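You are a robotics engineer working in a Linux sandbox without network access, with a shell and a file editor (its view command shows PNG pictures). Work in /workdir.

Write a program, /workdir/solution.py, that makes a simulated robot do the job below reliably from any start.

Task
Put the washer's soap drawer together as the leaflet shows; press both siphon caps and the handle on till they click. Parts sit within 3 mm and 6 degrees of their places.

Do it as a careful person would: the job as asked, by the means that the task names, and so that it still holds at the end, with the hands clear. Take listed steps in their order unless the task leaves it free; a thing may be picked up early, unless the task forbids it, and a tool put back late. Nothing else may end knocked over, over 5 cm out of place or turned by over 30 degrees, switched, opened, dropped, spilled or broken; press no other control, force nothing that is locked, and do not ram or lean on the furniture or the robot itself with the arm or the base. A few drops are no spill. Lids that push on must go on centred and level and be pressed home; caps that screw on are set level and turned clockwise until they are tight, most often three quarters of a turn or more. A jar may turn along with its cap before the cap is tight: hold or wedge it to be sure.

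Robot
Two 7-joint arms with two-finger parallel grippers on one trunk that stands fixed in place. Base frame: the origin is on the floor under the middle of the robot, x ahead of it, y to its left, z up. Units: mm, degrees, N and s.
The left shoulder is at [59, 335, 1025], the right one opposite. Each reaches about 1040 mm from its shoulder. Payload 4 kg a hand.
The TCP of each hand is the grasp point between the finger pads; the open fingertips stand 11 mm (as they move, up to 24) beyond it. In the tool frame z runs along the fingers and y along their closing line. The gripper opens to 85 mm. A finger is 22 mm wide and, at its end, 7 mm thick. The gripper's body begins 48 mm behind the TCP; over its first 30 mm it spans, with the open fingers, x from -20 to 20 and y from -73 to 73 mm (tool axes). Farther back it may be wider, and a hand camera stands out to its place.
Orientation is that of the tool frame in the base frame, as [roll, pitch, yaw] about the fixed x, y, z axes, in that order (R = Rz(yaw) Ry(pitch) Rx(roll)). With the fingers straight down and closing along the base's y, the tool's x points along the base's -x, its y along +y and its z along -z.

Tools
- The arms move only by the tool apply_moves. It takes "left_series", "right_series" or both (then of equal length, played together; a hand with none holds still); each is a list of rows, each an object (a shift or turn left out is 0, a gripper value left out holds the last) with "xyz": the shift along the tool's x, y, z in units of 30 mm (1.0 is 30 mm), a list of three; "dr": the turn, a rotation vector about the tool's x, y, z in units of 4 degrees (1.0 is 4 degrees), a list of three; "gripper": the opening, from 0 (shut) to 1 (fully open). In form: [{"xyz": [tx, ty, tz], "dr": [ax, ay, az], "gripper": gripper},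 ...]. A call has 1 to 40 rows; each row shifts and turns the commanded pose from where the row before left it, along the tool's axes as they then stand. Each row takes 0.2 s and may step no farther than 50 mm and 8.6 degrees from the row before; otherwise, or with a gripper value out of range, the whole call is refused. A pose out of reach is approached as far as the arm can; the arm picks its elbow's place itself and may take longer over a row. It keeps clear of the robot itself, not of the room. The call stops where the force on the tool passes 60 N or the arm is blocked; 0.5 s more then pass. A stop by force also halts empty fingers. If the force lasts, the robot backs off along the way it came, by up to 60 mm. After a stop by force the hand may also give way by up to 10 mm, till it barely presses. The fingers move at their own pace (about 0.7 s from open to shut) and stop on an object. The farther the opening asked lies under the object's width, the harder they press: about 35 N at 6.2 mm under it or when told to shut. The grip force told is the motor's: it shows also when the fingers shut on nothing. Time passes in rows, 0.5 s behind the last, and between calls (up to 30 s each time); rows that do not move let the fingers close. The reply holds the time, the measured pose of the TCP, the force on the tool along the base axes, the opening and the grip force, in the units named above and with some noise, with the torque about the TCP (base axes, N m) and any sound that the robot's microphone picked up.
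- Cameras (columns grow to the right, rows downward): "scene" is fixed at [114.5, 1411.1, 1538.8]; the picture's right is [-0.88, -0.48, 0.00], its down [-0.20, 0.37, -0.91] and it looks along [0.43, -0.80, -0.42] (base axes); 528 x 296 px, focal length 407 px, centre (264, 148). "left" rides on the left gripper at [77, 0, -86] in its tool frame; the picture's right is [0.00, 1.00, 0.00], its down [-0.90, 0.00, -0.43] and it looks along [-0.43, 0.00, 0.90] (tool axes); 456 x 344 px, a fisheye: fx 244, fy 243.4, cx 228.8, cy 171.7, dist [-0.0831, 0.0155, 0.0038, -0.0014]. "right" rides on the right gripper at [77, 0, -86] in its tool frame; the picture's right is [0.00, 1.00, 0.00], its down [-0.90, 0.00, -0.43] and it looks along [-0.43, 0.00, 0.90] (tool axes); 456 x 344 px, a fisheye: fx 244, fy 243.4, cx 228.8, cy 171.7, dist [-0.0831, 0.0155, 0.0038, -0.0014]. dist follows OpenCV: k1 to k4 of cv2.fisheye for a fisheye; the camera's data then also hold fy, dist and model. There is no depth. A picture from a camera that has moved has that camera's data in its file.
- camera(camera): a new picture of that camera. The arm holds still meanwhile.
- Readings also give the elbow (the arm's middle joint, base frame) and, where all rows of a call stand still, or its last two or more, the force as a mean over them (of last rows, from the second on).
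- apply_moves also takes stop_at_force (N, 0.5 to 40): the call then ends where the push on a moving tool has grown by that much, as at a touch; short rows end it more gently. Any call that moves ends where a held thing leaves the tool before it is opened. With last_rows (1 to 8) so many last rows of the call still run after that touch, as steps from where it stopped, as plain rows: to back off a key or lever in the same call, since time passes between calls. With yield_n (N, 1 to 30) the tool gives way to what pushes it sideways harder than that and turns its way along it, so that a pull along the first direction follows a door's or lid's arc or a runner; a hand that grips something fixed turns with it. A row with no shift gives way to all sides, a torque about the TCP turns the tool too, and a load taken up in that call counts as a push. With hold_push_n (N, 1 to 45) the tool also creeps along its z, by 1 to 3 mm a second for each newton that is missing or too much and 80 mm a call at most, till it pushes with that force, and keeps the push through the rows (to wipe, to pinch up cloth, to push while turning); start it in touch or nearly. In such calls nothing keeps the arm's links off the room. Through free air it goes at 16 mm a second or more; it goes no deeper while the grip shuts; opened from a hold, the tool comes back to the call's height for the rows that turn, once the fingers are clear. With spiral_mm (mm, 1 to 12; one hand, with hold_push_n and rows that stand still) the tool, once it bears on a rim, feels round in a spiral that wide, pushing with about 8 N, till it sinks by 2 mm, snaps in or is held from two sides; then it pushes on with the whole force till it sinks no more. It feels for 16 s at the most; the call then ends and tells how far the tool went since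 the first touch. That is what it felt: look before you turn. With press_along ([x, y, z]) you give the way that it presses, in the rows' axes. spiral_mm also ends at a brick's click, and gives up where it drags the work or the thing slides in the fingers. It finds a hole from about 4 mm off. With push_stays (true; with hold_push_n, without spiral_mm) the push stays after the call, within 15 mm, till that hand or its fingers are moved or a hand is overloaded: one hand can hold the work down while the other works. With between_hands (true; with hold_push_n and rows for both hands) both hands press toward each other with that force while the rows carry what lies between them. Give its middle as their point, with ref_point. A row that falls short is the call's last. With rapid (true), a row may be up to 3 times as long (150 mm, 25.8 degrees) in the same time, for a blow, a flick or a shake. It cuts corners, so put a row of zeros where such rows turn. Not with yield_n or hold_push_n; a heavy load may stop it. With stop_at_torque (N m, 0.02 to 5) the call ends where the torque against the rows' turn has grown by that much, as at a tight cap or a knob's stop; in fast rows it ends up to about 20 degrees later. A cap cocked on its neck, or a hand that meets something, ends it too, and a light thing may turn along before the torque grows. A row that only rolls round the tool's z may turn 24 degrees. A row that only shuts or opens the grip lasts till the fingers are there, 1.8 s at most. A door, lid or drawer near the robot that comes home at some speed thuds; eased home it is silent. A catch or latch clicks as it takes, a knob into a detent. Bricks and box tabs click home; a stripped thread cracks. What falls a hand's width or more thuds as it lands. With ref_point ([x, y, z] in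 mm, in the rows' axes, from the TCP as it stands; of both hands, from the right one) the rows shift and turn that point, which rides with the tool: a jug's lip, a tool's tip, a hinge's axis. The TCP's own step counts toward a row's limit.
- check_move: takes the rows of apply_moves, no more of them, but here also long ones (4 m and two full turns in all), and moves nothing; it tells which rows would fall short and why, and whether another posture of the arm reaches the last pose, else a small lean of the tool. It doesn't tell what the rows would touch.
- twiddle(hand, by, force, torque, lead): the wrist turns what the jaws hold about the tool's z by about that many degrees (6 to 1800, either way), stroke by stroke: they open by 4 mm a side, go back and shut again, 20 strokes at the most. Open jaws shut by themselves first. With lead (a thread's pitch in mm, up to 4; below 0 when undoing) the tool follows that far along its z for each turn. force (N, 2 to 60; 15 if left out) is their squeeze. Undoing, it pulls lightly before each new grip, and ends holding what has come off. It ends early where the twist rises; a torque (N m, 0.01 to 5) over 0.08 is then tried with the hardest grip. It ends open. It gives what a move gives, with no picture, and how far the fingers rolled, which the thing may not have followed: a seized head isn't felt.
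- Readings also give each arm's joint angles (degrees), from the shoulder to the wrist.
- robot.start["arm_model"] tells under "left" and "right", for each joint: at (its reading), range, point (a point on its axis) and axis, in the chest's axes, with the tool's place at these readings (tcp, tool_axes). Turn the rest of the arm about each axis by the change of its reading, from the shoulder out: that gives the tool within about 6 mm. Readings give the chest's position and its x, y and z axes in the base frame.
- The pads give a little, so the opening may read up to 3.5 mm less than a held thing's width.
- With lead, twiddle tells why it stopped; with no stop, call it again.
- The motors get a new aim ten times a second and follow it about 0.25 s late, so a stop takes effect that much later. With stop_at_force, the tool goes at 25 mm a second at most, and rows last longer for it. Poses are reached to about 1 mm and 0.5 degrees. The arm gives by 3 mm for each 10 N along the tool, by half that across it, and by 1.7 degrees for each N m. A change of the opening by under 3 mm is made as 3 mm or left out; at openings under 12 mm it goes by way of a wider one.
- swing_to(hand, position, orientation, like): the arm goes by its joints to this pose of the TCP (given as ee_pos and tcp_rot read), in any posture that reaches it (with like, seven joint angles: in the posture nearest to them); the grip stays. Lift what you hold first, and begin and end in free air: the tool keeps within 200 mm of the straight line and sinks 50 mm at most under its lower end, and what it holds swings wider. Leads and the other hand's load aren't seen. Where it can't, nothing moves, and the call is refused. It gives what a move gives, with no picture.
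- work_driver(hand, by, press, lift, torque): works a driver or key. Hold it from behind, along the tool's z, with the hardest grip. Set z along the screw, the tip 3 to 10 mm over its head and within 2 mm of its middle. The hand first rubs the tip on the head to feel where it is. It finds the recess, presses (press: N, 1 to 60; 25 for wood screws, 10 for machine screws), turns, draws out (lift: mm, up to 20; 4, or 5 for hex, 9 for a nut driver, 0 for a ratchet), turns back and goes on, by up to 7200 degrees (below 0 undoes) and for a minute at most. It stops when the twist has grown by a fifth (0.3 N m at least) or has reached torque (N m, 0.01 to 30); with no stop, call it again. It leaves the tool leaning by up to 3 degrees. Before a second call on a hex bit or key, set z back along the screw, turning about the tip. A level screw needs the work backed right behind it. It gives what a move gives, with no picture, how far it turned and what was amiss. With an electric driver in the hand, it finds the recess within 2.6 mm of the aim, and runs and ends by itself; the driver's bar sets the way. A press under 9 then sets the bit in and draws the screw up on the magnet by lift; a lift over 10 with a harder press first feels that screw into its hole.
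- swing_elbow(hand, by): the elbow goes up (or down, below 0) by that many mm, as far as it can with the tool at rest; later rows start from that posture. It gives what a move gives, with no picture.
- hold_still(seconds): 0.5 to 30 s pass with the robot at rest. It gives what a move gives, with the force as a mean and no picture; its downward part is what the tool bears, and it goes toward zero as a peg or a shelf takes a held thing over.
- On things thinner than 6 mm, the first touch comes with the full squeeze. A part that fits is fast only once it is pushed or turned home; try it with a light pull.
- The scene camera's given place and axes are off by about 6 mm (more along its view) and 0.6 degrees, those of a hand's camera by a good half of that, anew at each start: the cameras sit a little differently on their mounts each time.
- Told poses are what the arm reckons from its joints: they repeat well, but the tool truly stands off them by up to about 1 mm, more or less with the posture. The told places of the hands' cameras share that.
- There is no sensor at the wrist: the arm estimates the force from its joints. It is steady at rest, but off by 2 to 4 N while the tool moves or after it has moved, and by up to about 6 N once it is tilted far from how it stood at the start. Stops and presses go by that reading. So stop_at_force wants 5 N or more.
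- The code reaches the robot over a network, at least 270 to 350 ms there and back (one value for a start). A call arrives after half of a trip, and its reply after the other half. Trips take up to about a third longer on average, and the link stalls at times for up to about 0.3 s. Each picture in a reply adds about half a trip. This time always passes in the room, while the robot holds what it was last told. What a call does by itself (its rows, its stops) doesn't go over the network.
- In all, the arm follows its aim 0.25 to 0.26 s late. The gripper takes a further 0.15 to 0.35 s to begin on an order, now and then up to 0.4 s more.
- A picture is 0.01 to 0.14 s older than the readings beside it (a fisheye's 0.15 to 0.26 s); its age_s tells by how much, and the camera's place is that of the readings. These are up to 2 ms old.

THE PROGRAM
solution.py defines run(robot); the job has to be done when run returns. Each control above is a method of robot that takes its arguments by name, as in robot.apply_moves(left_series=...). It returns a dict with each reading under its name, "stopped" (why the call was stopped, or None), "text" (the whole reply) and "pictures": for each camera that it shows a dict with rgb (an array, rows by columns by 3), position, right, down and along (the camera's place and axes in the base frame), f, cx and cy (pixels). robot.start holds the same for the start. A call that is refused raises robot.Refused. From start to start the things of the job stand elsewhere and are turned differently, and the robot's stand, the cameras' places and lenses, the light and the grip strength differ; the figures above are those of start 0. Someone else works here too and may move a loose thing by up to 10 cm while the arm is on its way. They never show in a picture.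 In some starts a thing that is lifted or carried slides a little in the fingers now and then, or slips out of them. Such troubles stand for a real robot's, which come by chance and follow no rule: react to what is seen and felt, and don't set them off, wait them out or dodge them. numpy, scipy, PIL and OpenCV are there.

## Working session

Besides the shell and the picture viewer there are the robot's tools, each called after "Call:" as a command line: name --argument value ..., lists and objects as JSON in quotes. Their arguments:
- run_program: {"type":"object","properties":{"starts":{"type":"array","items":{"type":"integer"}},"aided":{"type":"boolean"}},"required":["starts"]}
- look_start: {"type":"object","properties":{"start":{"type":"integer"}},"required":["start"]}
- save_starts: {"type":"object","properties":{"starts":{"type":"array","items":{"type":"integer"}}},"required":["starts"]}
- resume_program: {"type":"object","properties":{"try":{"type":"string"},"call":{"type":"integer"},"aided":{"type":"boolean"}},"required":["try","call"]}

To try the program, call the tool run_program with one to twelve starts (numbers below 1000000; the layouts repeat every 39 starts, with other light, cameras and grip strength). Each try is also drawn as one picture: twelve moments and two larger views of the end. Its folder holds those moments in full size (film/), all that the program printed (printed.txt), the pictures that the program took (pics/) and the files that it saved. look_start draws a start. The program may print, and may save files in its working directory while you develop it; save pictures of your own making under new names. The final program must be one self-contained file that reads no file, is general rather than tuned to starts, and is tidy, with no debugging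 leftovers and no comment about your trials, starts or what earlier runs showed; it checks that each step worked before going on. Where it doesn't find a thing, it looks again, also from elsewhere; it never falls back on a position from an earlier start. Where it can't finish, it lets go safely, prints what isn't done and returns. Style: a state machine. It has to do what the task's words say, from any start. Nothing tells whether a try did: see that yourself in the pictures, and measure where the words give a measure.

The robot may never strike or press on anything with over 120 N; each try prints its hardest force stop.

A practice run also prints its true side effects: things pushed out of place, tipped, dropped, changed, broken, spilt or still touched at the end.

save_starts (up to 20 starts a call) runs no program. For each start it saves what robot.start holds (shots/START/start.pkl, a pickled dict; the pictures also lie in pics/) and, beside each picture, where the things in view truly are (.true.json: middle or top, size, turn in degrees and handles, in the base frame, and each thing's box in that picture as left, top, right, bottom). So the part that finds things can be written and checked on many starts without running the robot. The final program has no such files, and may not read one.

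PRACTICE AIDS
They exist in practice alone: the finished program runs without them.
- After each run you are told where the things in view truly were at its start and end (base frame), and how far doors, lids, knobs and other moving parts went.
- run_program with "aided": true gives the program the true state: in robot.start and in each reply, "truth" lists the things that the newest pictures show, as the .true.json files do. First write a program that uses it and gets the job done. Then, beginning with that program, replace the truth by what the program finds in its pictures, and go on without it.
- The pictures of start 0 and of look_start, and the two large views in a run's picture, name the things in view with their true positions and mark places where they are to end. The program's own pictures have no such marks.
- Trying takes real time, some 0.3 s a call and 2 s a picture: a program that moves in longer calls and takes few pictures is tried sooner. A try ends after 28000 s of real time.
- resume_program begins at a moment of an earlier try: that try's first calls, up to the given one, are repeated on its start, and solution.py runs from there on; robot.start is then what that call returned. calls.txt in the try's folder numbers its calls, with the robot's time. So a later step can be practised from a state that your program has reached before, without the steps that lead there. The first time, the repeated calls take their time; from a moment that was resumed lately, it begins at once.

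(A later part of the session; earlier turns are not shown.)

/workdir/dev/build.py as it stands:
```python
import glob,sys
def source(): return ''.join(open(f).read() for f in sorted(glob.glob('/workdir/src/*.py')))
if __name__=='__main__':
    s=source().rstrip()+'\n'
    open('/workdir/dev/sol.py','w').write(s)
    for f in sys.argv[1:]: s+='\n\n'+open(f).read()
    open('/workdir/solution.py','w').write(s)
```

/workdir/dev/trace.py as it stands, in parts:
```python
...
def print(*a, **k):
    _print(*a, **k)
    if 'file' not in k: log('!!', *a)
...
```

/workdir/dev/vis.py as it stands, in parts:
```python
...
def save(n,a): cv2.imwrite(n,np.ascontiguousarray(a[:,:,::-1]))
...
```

Call:
run_program --starts '[402,403,404,405,406,407,408,409,410,411,412,413]'

```text
start 402: the program ran to its end; ended at 1513 s after 581 calls; force stops 0; side effects: none; picture: runs/065_start402/film.png
truly, at the start (base frame, mm): long divider middle [378.0, 30.0, 785.0], turned -90.0 degrees; short divider middle [563.0, -160.0, 784.0], turned -90.0 degrees; gel flap middle [563.0, -240.0, 784.0], turned -90.0 degrees; sieve middle [463.0, -160.0, 784.0], turned -90.0 degrees; short divider middle [463.0, -240.0, 784.0], turned -90.0 degrees; softener cover middle [371.0, 378.0, 761.0], turned -178.0 degrees; front panel middle [528.0, 350.0, 790.0], turned 180.0 degrees; siphon cap middle [431.0, 165.0, 761.0], turned -85.0 degrees; siphon cap middle [427.0, -200.0, 761.0], turned -119.0 degrees; drawer handle middle [492.0, 271.0, 758.0], turned -139.0 degrees; soap drawer shell middle [533.0, 34.0, 778.0], turned -90.0 degrees; soap drawer job board middle [478.0, 50.0, 752.0], turned -90.0 degrees; soap drawer leaflet middle [735.0, 50.0, 873.0],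 turned -90.0 degrees
truly, at the end (base frame, mm): long divider middle [533.0, 29.0, 789.0], turned -90.0 degrees; short divider middle [499.0, 49.0, 788.0], turned 90.0 degrees; gel flap middle [567.0, 69.0, 788.0], turned 90.0 degrees; sieve middle [568.0, -56.0, 788.0], turned -90.0 degrees; short divider middle [500.0, -21.0, 788.0], turned 90.0 degrees; softener cover middle [500.0, 98.0, 813.0], turned -90.0 degrees; front panel middle [533.0, 158.0, 790.0], turned -180.0 degrees; siphon cap middle [499.0, 14.0, 775.0], turned 69.0 degrees; siphon cap middle [499.0, 79.0, 775.0], turned -135.0 degrees; drawer handle middle [533.0, 177.0, 795.0], turned -180.0 degrees
set_down: the siphon cap left the fingers
take: the siphon cap left the fingers
The drawer is put together.

start 403: the program ran to its end; ended at 1389 s after 557 calls; force stops 0; side effects: none; picture: runs/065_start403/film.png
truly, at the start (base frame, mm): long divider middle [428.0, -20.0, 785.0], turned -90.0 degrees; short divider middle [613.0, -210.0, 784.0], turned -90.0 degrees; gel flap middle [613.0, -290.0, 784.0], turned -90.0 degrees; sieve middle [513.0, -210.0, 784.0], turned -90.0 degrees; short divider middle [513.0, -290.0, 784.0], turned -90.0 degrees; softener cover middle [453.0, 210.0, 763.0], turned -179.0 degrees; front panel middle [578.0, 300.0, 790.0], turned 180.0 degrees; siphon cap middle [398.0, -332.0, 761.0], turned -41.0 degrees; siphon cap middle [485.0, -85.0, 761.0], turned -33.0 degrees; drawer handle middle [588.0, 210.0, 770.0], turned 0.0 degrees; soap drawer shell middle [583.0, -16.0, 778.0], turned -90.0 degrees; soap drawer job board middle [528.0, 0.0, 752.0], turned -90.0 degrees; soap drawer leaflet middle [785.0, 0.0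, 873.0], turned -90.0 degrees
truly, at the end (base frame, mm): long divider middle [584.0, -22.0, 789.0], turned -90.0 degrees; short divider middle [550.0, -2.0, 788.0], turned -91.0 degrees; gel flap middle [618.0, 18.0, 788.0], turned -89.0 degrees; sieve middle [617.0, -106.0, 788.0], turned -90.0 degrees; short divider middle [549.0, -71.0, 788.0], turned -90.0 degrees; softener cover middle [550.0, 48.0, 813.0], turned -90.0 degrees; front panel middle [584.0, 108.0, 790.0], turned 180.0 degrees; siphon cap middle [550.0, 29.0, 775.0], turned 12.0 degrees; siphon cap middle [550.0, -36.0, 775.0], turned -22.0 degrees; drawer handle middle [584.0, 126.0, 795.0], turned 180.0 degrees
take: the front panel left the fingers
The drawer is put together.

start 404: the program ran to its end; ended at 1168 s after 470 calls; force stops 0; side effects: none; picture: runs/065_start404/film.png
truly, at the start (base frame, mm): long divider middle [378.0, -120.0, 785.0], turned -90.0 degrees; short divider middle [563.0, -310.0, 784.0], turned -90.0 degrees; gel flap middle [563.0, -390.0, 784.0], turned -90.0 degrees; sieve middle [463.0, -310.0, 784.0], turned -90.0 degrees; short divider middle [463.0, -390.0, 784.0], turned -90.0 degrees; softener cover middle [380.0, 172.0, 763.0], turned 165.0 degrees; front panel middle [528.0, 200.0, 790.0], turned 180.0 degrees; siphon cap middle [397.0, -474.0, 751.0], turned 165.0 degrees; siphon cap middle [512.0, -339.0, 761.0], turned -19.0 degrees; drawer handle middle [488.0, 77.0, 758.0], turned -55.0 degrees; soap drawer shell middle [533.0, -116.0, 778.0], turned -90.0 degrees; soap drawer leaflet middle [735.0, -100.0, 873.0], turned -90.0 degrees; soap drawer job board middle [478.0, -100.0, 752.0], turned -90.0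 degrees
truly, at the end (base frame, mm): long divider middle [533.0, -122.0, 789.0], turned -90.0 degrees; short divider middle [499.0, -101.0, 788.0], turned -90.0 degrees; gel flap middle [567.0, -82.0, 788.0], turned -89.0 degrees; sieve middle [567.0, -206.0, 788.0], turned -90.0 degrees; short divider middle [499.0, -171.0, 788.0], turned -90.0 degrees; softener cover middle [499.0, -51.0, 813.0], turned -90.0 degrees; front panel middle [533.0, 8.0, 790.0], turned -180.0 degrees; siphon cap middle [499.0, -136.0, 775.0], turned 57.0 degrees; drawer handle middle [533.0, 27.0, 795.0], turned -180.0 degrees
The drawer is put together.

start 405: the program ran to its end; ended at 1128 s after 477 calls; force stops 0; side effects: none; picture: runs/065_start405/film.png
truly, at the start (base frame, mm): long divider middle [528.0, -20.0, 785.0], turned -90.0 degrees; short divider middle [713.0, -210.0, 784.0], turned -90.0 degrees; gel flap middle [713.0, -290.0, 784.0], turned -90.0 degrees; sieve middle [613.0, -210.0, 784.0], turned -90.0 degrees; short divider middle [613.0, -290.0, 784.0], turned -90.0 degrees; softener cover middle [535.0, 169.0, 763.0], turned -69.0 degrees; front panel middle [678.0, 300.0, 790.0], turned 180.0 degrees; siphon cap middle [582.0, -362.0, 751.0], turned -89.0 degrees; siphon cap middle [493.0, -172.0, 761.0], turned 147.0 degrees; drawer handle middle [552.0, 315.0, 758.0], turned -109.0 degrees; soap drawer job board middle [628.0, 0.0, 752.0], turned -90.0 degrees; soap drawer shell middle [683.0, -16.0, 778.0], turned -90.0 degrees
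truly, at the end (base frame, mm): long divider middle [683.0, -21.0, 789.0], turned -90.0 degrees; short divider middle [649.0, -1.0, 788.0], turned -90.0 degrees; gel flap middle [717.0, 19.0, 788.0], turned -90.0 degrees; sieve middle [717.0, -106.0, 788.0], turned -90.0 degrees; short divider middle [649.0, -71.0, 788.0], turned -90.0 degrees; softener cover middle [650.0, 49.0, 813.0], turned -90.0 degrees; front panel middle [683.0, 108.0, 790.0], turned 180.0 degrees; siphon cap middle [649.0, 29.0, 775.0], turned -35.0 degrees; siphon cap middle [649.0, -36.0, 775.0], turned 86.0 degrees; drawer handle middle [683.0, 126.0, 795.0], turned 180.0 degrees
set_down: the siphon cap left the fingers
The drawer is put together.

start 406: the program ran to its end; ended at 1251 s after 515 calls; force stops 0; side effects: none; picture: runs/065_start406/film.png
truly, at the start (base frame, mm): long divider middle [478.0, 30.0, 785.0], turned -90.0 degrees; short divider middle [663.0, -160.0, 784.0], turned -90.0 degrees; gel flap middle [663.0, -240.0, 784.0], turned -90.0 degrees; sieve middle [563.0, -160.0, 784.0], turned -90.0 degrees; short divider middle [563.0, -240.0, 784.0], turned -90.0 degrees; softener cover middle [487.0, 342.0, 763.0], turned 98.0 degrees; front panel middle [628.0, 350.0, 790.0], turned 180.0 degrees; siphon cap middle [695.0, -319.0, 751.0], turned -119.0 degrees; siphon cap middle [660.0, -198.0, 761.0], turned 0.0 degrees; drawer handle middle [524.0, 224.0, 758.0], turned -163.0 degrees; soap drawer shell middle [633.0, 34.0, 778.0], turned -90.0 degrees; soap drawer job board middle [578.0, 50.0, 752.0], turned -90.0 degrees; soap drawer leaflet middle [832.0, 69.0, 873.0], turned -90.0 degrees
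truly, at the end (base frame, mm): long divider middle [633.0, 28.0, 789.0], turned -90.0 degrees; short divider middle [600.0, 49.0, 788.0], turned -90.0 degrees; gel flap middle [668.0, 69.0, 788.0], turned -89.0 degrees; sieve middle [667.0, -56.0, 788.0], turned -90.0 degrees; short divider middle [599.0, -21.0, 788.0], turned -90.0 degrees; softener cover middle [600.0, 98.0, 813.0], turned -90.0 degrees; front panel middle [634.0, 158.0, 790.0], turned -180.0 degrees; siphon cap middle [600.0, 14.0, 775.0], turned -115.0 degrees; siphon cap middle [600.0, 79.0, 775.0], turned 8.0 degrees; drawer handle middle [634.0, 177.0, 795.0], turned -180.0 degrees
The drawer is put together.

start 407: the program ran to its end; ended at 1358 s after 534 calls; force stops 0; side effects: none; picture: runs/065_start407/film.png
truly, at the start (base frame, mm): long divider middle [478.0, -70.0, 785.0], turned -90.0 degrees; short divider middle [663.0, -260.0, 784.0], turned -90.0 degrees; gel flap middle [663.0, -340.0, 784.0], turned -90.0 degrees; sieve middle [563.0, -260.0, 784.0], turned -90.0 degrees; short divider middle [563.0, -340.0, 784.0], turned -90.0 degrees; softener cover middle [469.0, 159.0, 763.0], turned -99.0 degrees; front panel middle [628.0, 250.0, 790.0], turned 180.0 degrees; siphon cap middle [582.0, -406.0, 756.0], turned -135.0 degrees; siphon cap middle [532.0, -170.0, 761.0], turned 90.0 degrees; drawer handle middle [598.0, 155.0, 767.0], turned 64.0 degrees; soap drawer job board middle [578.0, -50.0, 752.0], turned -90.0 degrees; soap drawer shell middle [633.0, -66.0, 778.0], turned -90.0 degrees; soap drawer leaflet middle [838.0, -41.0, 873.0], turned -88.0 degrees
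truly, at the end (base frame, mm): long divider middle [633.0, -72.0, 789.0], turned -90.0 degrees; short divider middle [600.0, -51.0, 788.0], turned -91.0 degrees; gel flap middle [667.0, -32.0, 788.0], turned -90.0 degrees; sieve middle [667.0, -156.0, 788.0], turned -90.0 degrees; short divider middle [599.0, -121.0, 788.0], turned -90.0 degrees; softener cover middle [600.0, -2.0, 813.0], turned -90.0 degrees; front panel middle [634.0, 58.0, 790.0], turned 180.0 degrees; siphon cap middle [600.0, -86.0, 775.0], turned 167.0 degrees; siphon cap middle [600.0, -21.0, 775.0], turned -101.0 degrees; drawer handle middle [634.0, 76.0, 795.0], turned 180.0 degrees
aim: the short divider left the fingers
The drawer is put together.

start 408: the program ran to its end; ended at 1358 s after 561 calls; force stops 0; side effects: none; picture: runs/065_start408/film.png
truly, at the start (base frame, mm): long divider middle [328.0, 30.0, 785.0], turned -90.0 degrees; short divider middle [513.0, -160.0, 784.0], turned -90.0 degrees; gel flap middle [513.0, -240.0, 784.0], turned -90.0 degrees; sieve middle [413.0, -160.0, 784.0], turned -90.0 degrees; short divider middle [413.0, -240.0, 784.0], turned -90.0 degrees; softener cover middle [333.0, 276.0, 763.0], turned -90.0 degrees; front panel middle [478.0, 350.0, 790.0], turned 180.0 degrees; siphon cap middle [351.0, -212.0, 761.0], turned 131.0 degrees; siphon cap middle [547.0, -278.0, 761.0], turned -30.0 degrees; drawer handle middle [367.0, 71.0, 758.0], turned 86.0 degrees; soap drawer leaflet middle [682.0, 65.0, 873.0], turned -90.0 degrees; soap drawer shell middle [483.0, 34.0, 778.0], turned -90.0 degrees; soap drawer job board middle [428.0, 50.0, 752.0], turned -90.0 degrees
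truly, at the end (base frame, mm): long divider middle [484.0, 29.0, 789.0], turned -90.0 degrees; short divider middle [450.0, 49.0, 788.0], turned -90.0 degrees; gel flap middle [518.0, 69.0, 788.0], turned -90.0 degrees; sieve middle [518.0, -56.0, 788.0], turned -90.0 degrees; short divider middle [451.0, -21.0, 788.0], turned -90.0 degrees; softener cover middle [451.0, 98.0, 813.0], turned -90.0 degrees; front panel middle [484.0, 158.0, 790.0], turned -180.0 degrees; siphon cap middle [450.0, 14.0, 775.0], turned 80.0 degrees; drawer handle middle [484.0, 177.0, 795.0], turned -180.0 degrees
reach: the siphon cap is not where it was
The drawer is put together.

start 409: the program ran to its end; ended at 1620 s after 629 calls; force stops 0; side effects: none; picture: runs/065_start409/film.png
truly, at the start (base frame, mm): long divider middle [478.0, -120.0, 785.0], turned -90.0 degrees; short divider middle [663.0, -310.0, 784.0], turned -90.0 degrees; gel flap middle [663.0, -390.0, 784.0], turned -90.0 degrees; sieve middle [563.0, -310.0, 784.0], turned -90.0 degrees; short divider middle [563.0, -390.0, 784.0], turned -90.0 degrees; softener cover middle [516.0, 81.0, 763.0], turned -124.0 degrees; front panel middle [628.0, 200.0, 790.0], turned 180.0 degrees; siphon cap middle [510.0, -473.0, 751.0], turned -134.0 degrees; siphon cap middle [573.0, -466.0, 751.0], turned -149.0 degrees; drawer handle middle [482.0, 202.0, 758.0], turned 115.0 degrees; soap drawer job board middle [578.0, -100.0, 752.0], turned -90.0 degrees; soap drawer shell middle [633.0, -116.0, 778.0], turned -90.0 degrees
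truly, at the end (base frame, mm): long divider middle [633.0, -121.0, 789.0], turned -90.0 degrees; short divider middle [598.0, -101.0, 788.0], turned -90.0 degrees; gel flap middle [667.0, -81.0, 788.0], turned -90.0 degrees; sieve middle [666.0, -206.0, 788.0], turned 90.0 degrees; short divider middle [599.0, -171.0, 788.0], turned -90.0 degrees; softener cover middle [599.0, -51.0, 813.0], turned -90.0 degrees; front panel middle [633.0, 8.0, 790.0], turned 180.0 degrees; siphon cap middle [599.0, -71.0, 775.0], turned 107.0 degrees; siphon cap middle [599.0, -136.0, 775.0], turned 163.0 degrees; drawer handle middle [633.0, 27.0, 795.0], turned 180.0 degrees
reach: the siphon cap is not where it was
aim: the sieve left the fingers
The drawer is put together.

start 410: the program ran to its end; ended at 1257 s after 501 calls; force stops 0; side effects: none; picture: runs/065_start410/film.png
truly, at the start (base frame, mm): long divider middle [328.0, 30.0, 785.0], turned -90.0 degrees; short divider middle [513.0, -160.0, 784.0], turned -90.0 degrees; gel flap middle [513.0, -240.0, 784.0], turned -90.0 degrees; sieve middle [413.0, -160.0, 784.0], turned -90.0 degrees; short divider middle [413.0, -240.0, 784.0], turned -90.0 degrees; softener cover middle [337.0, 259.0, 763.0], turned 158.0 degrees; front panel middle [478.0, 350.0, 790.0], turned 180.0 degrees; siphon cap middle [436.0, -287.0, 761.0], turned 97.0 degrees; siphon cap middle [538.0, -311.0, 751.0], turned -48.0 degrees; drawer handle middle [457.0, 237.0, 758.0], turned -35.0 degrees; soap drawer leaflet middle [686.0, 43.0, 873.0], turned -89.0 degrees; soap drawer shell middle [483.0, 34.0, 778.0], turned -90.0 degrees; soap drawer job board middle [428.0, 50.0, 752.0], turned -90.0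 degrees
truly, at the end (base frame, mm): long divider middle [483.0, 29.0, 789.0], turned -90.0 degrees; short divider middle [449.0, 49.0, 788.0], turned -89.0 degrees; gel flap middle [517.0, 69.0, 788.0], turned -89.0 degrees; sieve middle [518.0, -56.0, 788.0], turned -90.0 degrees; short divider middle [449.0, -21.0, 788.0], turned -89.0 degrees; softener cover middle [450.0, 98.0, 813.0], turned -90.0 degrees; front panel middle [482.0, 158.0, 790.0], turned -180.0 degrees; siphon cap middle [449.0, 14.0, 775.0], turned 11.0 degrees; siphon cap middle [449.0, 79.0, 775.0], turned 31.0 degrees; drawer handle middle [482.0, 177.0, 795.0], turned -180.0 degrees
The drawer is put together.

start 411: the program ran to its end; ended at 1218 s after 509 calls; force stops 0; side effects: none; picture: runs/065_start411/film.png
truly, at the start (base frame, mm): long divider middle [428.0, 30.0, 785.0], turned -90.0 degrees; short divider middle [613.0, -160.0, 784.0], turned -90.0 degrees; gel flap middle [613.0, -240.0, 784.0], turned -90.0 degrees; sieve middle [513.0, -160.0, 784.0], turned -90.0 degrees; short divider middle [513.0, -240.0, 784.0], turned -90.0 degrees; softener cover middle [483.0, 271.0, 763.0], turned 109.0 degrees; front panel middle [578.0, 350.0, 790.0], turned 180.0 degrees; siphon cap middle [445.0, -209.0, 761.0], turned -16.0 degrees; siphon cap middle [464.0, -322.0, 751.0], turned 174.0 degrees; drawer handle middle [610.0, 220.0, 758.0], turned -174.0 degrees; soap drawer shell middle [583.0, 34.0, 778.0], turned -90.0 degrees; soap drawer job board middle [528.0, 50.0, 752.0], turned -90.0 degrees; soap drawer leaflet middle [788.0, 37.0, 873.0], turned -88.0 degrees
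truly, at the end (base frame, mm): long divider middle [582.0, 29.0, 789.0], turned -90.0 degrees; short divider middle [549.0, 49.0, 788.0], turned -90.0 degrees; gel flap middle [616.0, 69.0, 788.0], turned 90.0 degrees; sieve middle [617.0, -56.0, 788.0], turned -90.0 degrees; short divider middle [549.0, -21.0, 788.0], turned -90.0 degrees; softener cover middle [548.0, 98.0, 813.0], turned -90.0 degrees; front panel middle [582.0, 158.0, 790.0], turned -180.0 degrees; siphon cap middle [548.0, 79.0, 775.0], turned -14.0 degrees; siphon cap middle [549.0, 14.0, 775.0], turned 90.0 degrees; drawer handle middle [582.0, 177.0, 795.0], turned -180.0 degrees
The drawer is put together.

start 412: the program ran to its end; ended at 1184 s after 508 calls; force stops 0; side effects: none; picture: runs/065_start412/film.png
truly, at the start (base frame, mm): long divider middle [378.0, -70.0, 785.0], turned -90.0 degrees; short divider middle [563.0, -260.0, 784.0], turned -90.0 degrees; gel flap middle [563.0, -340.0, 784.0], turned -90.0 degrees; sieve middle [463.0, -260.0, 784.0], turned -90.0 degrees; short divider middle [463.0, -340.0, 784.0], turned -90.0 degrees; softener cover middle [378.0, 100.0, 763.0], turned 8.0 degrees; front panel middle [528.0, 250.0, 790.0], turned 180.0 degrees; siphon cap middle [553.0, -389.0, 761.0], turned -90.0 degrees; siphon cap middle [450.0, -405.0, 756.0], turned -63.0 degrees; drawer handle middle [415.0, -58.0, 758.0], turned -85.0 degrees; soap drawer shell middle [533.0, -66.0, 778.0], turned -90.0 degrees; soap drawer job board middle [478.0, -50.0, 752.0], turned -90.0 degrees; soap drawer leaflet middle [735.0, -50.0, 873.0], turned -90.0 degrees
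truly, at the end (base frame, mm): long divider middle [534.0, -71.0, 789.0], turned -90.0 degrees; short divider middle [500.0, -51.0, 788.0], turned -89.0 degrees; gel flap middle [568.0, -31.0, 788.0], turned -89.0 degrees; sieve middle [568.0, -156.0, 788.0], turned -90.0 degrees; short divider middle [500.0, -121.0, 788.0], turned -90.0 degrees; softener cover middle [500.0, -1.0, 813.0], turned -90.0 degrees; front panel middle [533.0, 58.0, 790.0], turned -180.0 degrees; siphon cap middle [500.0, -86.0, 775.0], turned 147.0 degrees; siphon cap middle [499.0, -21.0, 775.0], turned 43.0 degrees; drawer handle middle [533.0, 77.0, 795.0], turned -180.0 degrees
take: the long divider left the fingers
take: the short divider left the fingers
The drawer is put together.

start 413: the program ran to its end; ended at 1164 s after 483 calls; force stops 0; side effects: none; picture: runs/065_start413/film.png
truly, at the start (base frame, mm): long divider middle [478.0, 30.0, 785.0], turned -90.0 degrees; short divider middle [663.0, -160.0, 784.0], turned -90.0 degrees; gel flap middle [663.0, -240.0, 784.0], turned -90.0 degrees; sieve middle [563.0, -160.0, 784.0], turned -90.0 degrees; short divider middle [563.0, -240.0, 784.0], turned -90.0 degrees; softener cover middle [515.0, 238.0, 763.0], turned 10.0 degrees; front panel middle [628.0, 350.0, 790.0], turned 180.0 degrees; siphon cap middle [500.0, -194.0, 761.0], turned -13.0 degrees; siphon cap middle [535.0, -119.0, 761.0], turned 76.0 degrees; drawer handle middle [710.0, 319.0, 758.0], turned 180.0 degrees; soap drawer job board middle [578.0, 50.0, 752.0], turned -90.0 degrees; soap drawer shell middle [633.0, 34.0, 778.0], turned -90.0 degrees; soap drawer leaflet middle [835.0, 50.0, 873.0], turned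 -90.0 degrees
truly, at the end (base frame, mm): long divider middle [633.0, 28.0, 789.0], turned -90.0 degrees; short divider middle [600.0, 49.0, 788.0], turned -90.0 degrees; gel flap middle [668.0, 69.0, 788.0], turned -89.0 degrees; sieve middle [667.0, -57.0, 788.0], turned -90.0 degrees; short divider middle [599.0, -21.0, 788.0], turned -90.0 degrees; softener cover middle [600.0, 99.0, 813.0], turned -90.0 degrees; front panel middle [634.0, 158.0, 790.0], turned 180.0 degrees; siphon cap middle [600.0, 14.0, 775.0], turned 118.0 degrees; siphon cap middle [600.0, 79.0, 775.0], turned -23.0 degrees; drawer handle middle [634.0, 176.0, 795.0], turned 180.0 degrees
The drawer is put together.
```

```bash
cd /workdir; cmp solution.py runs/065_start404/solution.py && echo same; ls runs/065_start404 runs/065_start404/film; head -5 runs/065_start404/calls.txt | cut -c1-250; grep -il snap runs/065_start404/* 2>/dev/null; for s in $(seq 402 413); do echo $s $(grep -c -i "snap" runs/065_start$s/calls.txt); done
```

```text
same
runs/065_start404:
calls.txt
film
film.png
pics
printed.txt
solution.py

runs/065_start404/film:
00_0s.png
01_30s.png
02_85s.png
03_142s.png
04_212s.png
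05_263s.png
06_390s.png
07_482s.png
08_663s.png
09_824s.png
10_1080s.png
11_1168s.png
1 0.2 s camera
2 0.7 s camera
3 4.4 s swing_elbow
4 4.8 s check_move
5 9.4 s apply_moves
runs/065_start404/solution.py
402 0
403 0
404 0
405 0
406 0
407 0
408 0
409 0
410 0
411 0
412 0
413 0
```

View /workdir/runs/065_start404/film.png

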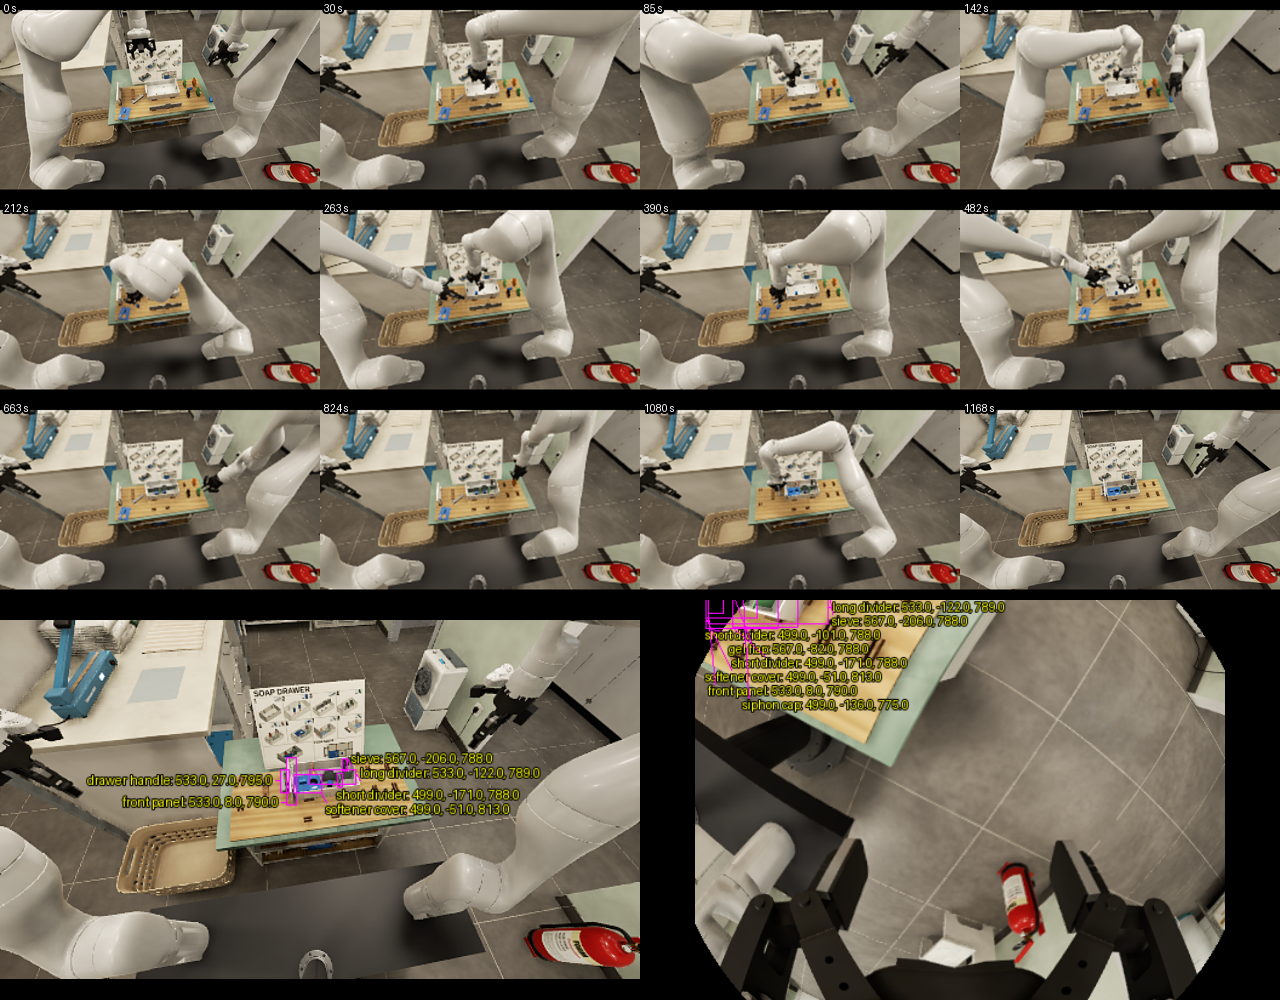

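```bash
cd /workdir; ls runs/065_start404/pics | grep png | tr '\n' ' '; echo; ls runs/065_start408/pics | grep png | tr '\n' ' '; python3 - <<'EOF'
from PIL import Image
import glob
rows=[]
for s in (404,408):
    P=sorted(p for p in glob.glob(f'/workdir/runs/065_start{s}/pics/*.png'))
    n=len(P); idx=[int(n*f) for f in (0.47,0.5,0.62,0.64)]
    rows.append([P[i] for i in idx]); print([p.split('/')[-1] for p in rows[-1]])
W,H=456,344
im=Image.new('RGB',(W*4,H*2))
for r,row in enumerate(rows):
    for c,p in enumerate(row): im.paste(Image.open(p).convert('RGB'),(c*W,r*H))
im.save('/workdir/tmp/a.png')
EOF
```

```text
000_left.png 000_right.png 000_scene.png 001_left.png 002_right.png 007_right.png 012_right.png 018_right.png 022_right.png 027_right.png 031_left.png 035_left.png 044_left.png 048_left.png 052_left.png 056_right.png 060_right.png 066_right.png 092_right.png 095_right.png 101_right.png 112_left.png 114_right.png 127_left.png 128_right.png 135_right.png 140_right.png 145_right.png 162_right.png 166_right.png 171_right.png 174_right.png 177_right.png 183_right.png 202_right.png 205_right.png 211_right.png 222_left.png 223_right.png 237_left.png 238_right.png 243_right.png 247_right.png 258_left.png 259_right.png 268_left.png 269_right.png 274_right.png 280_right.png 291_left.png 292_right.png 301_left.png 302_right.png 307_right.png 312_right.png 323_left.png 324_right.png 334_left.png 335_right.png 342_right.png 346_right.png 356_left.png 357_right.png 367_left.png 368_right.png 373_right.png 377_right.png 388_left.png 389_right.png 398_left.png 399_right.png 405_left.png 409_left.png 413_left.png 423_right.png 424_left.png 432_left.png 433_right.png 440_left.png 446_left.png 455_right.png 456_left.png 464_left.png 465_right.png 471_left.png 475_left.png 481_right.png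 492_left.png 496_left.png 501_left.png 502_right.png 514_left.png 515_right.png 
000_left.png 000_right.png 000_scene.png 001_left.png 002_right.png 007_right.png 012_right.png 016_right.png 023_right.png 028_right.png 032_left.png 036_left.png 044_left.png 048_left.png 053_left.png 057_right.png 065_left.png 070_left.png 076_left.png 080_left.png 086_right.png 090_right.png 093_right.png 097_right.png 100_right.png 107_left.png 126_left.png 129_left.png 136_right.png 146_left.png 147_right.png 169_left.png 170_right.png 175_right.png 180_right.png 186_right.png 203_right.png 206_right.png 213_left.png 231_left.png 237_right.png 241_right.png 252_left.png 253_right.png 268_left.png 269_right.png 290_left.png 291_right.png 294_left.png 298_left.png 309_right.png 310_left.png 319_left.png 320_right.png 326_right.png 330_right.png 341_left.png 342_right.png 350_left.png 351_right.png 356_right.png 361_right.png 372_left.png 373_right.png 383_left.png 384_right.png 391_right.png 396_right.png 406_left.png 407_right.png 415_left.png 416_right.png 422_right.png 426_right.png 435_left.png 436_right.png 446_left.png 447_right.png 452_left.png 455_left.png 459_left.png 469_right.png 470_left.png 479_left.png 480_right.png 485_left.png 490_left.png 500_right.png 501_left.png 510_left.png 511_right.png 518_left.png 522_left.png 529_right.png 549_left.png 552_left.png 559_right.png 578_left.png 583_left.png 594_left.png 595_right.png 608_left.png 609_right.png ['258_left.png', '269_right.png', '334_left.png', '342_right.png']
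['294_left.png', '310_left.png', '373_right.png', '384_right.png']
```

View /workdir/tmp/a.png

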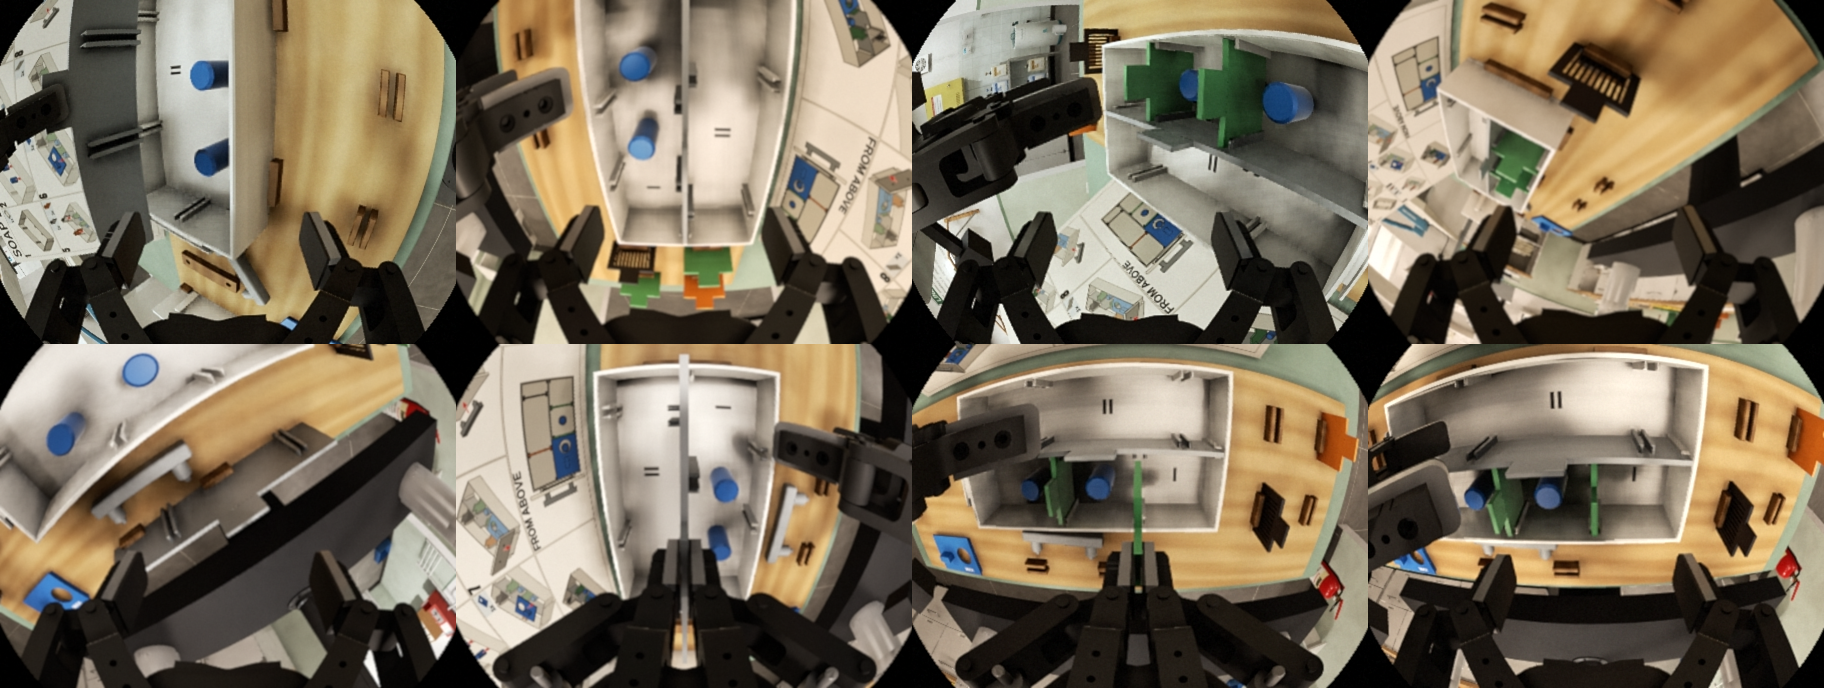

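```bash
cd /workdir/dev; python3 build.py trace.py
```

```text
(no output)
```

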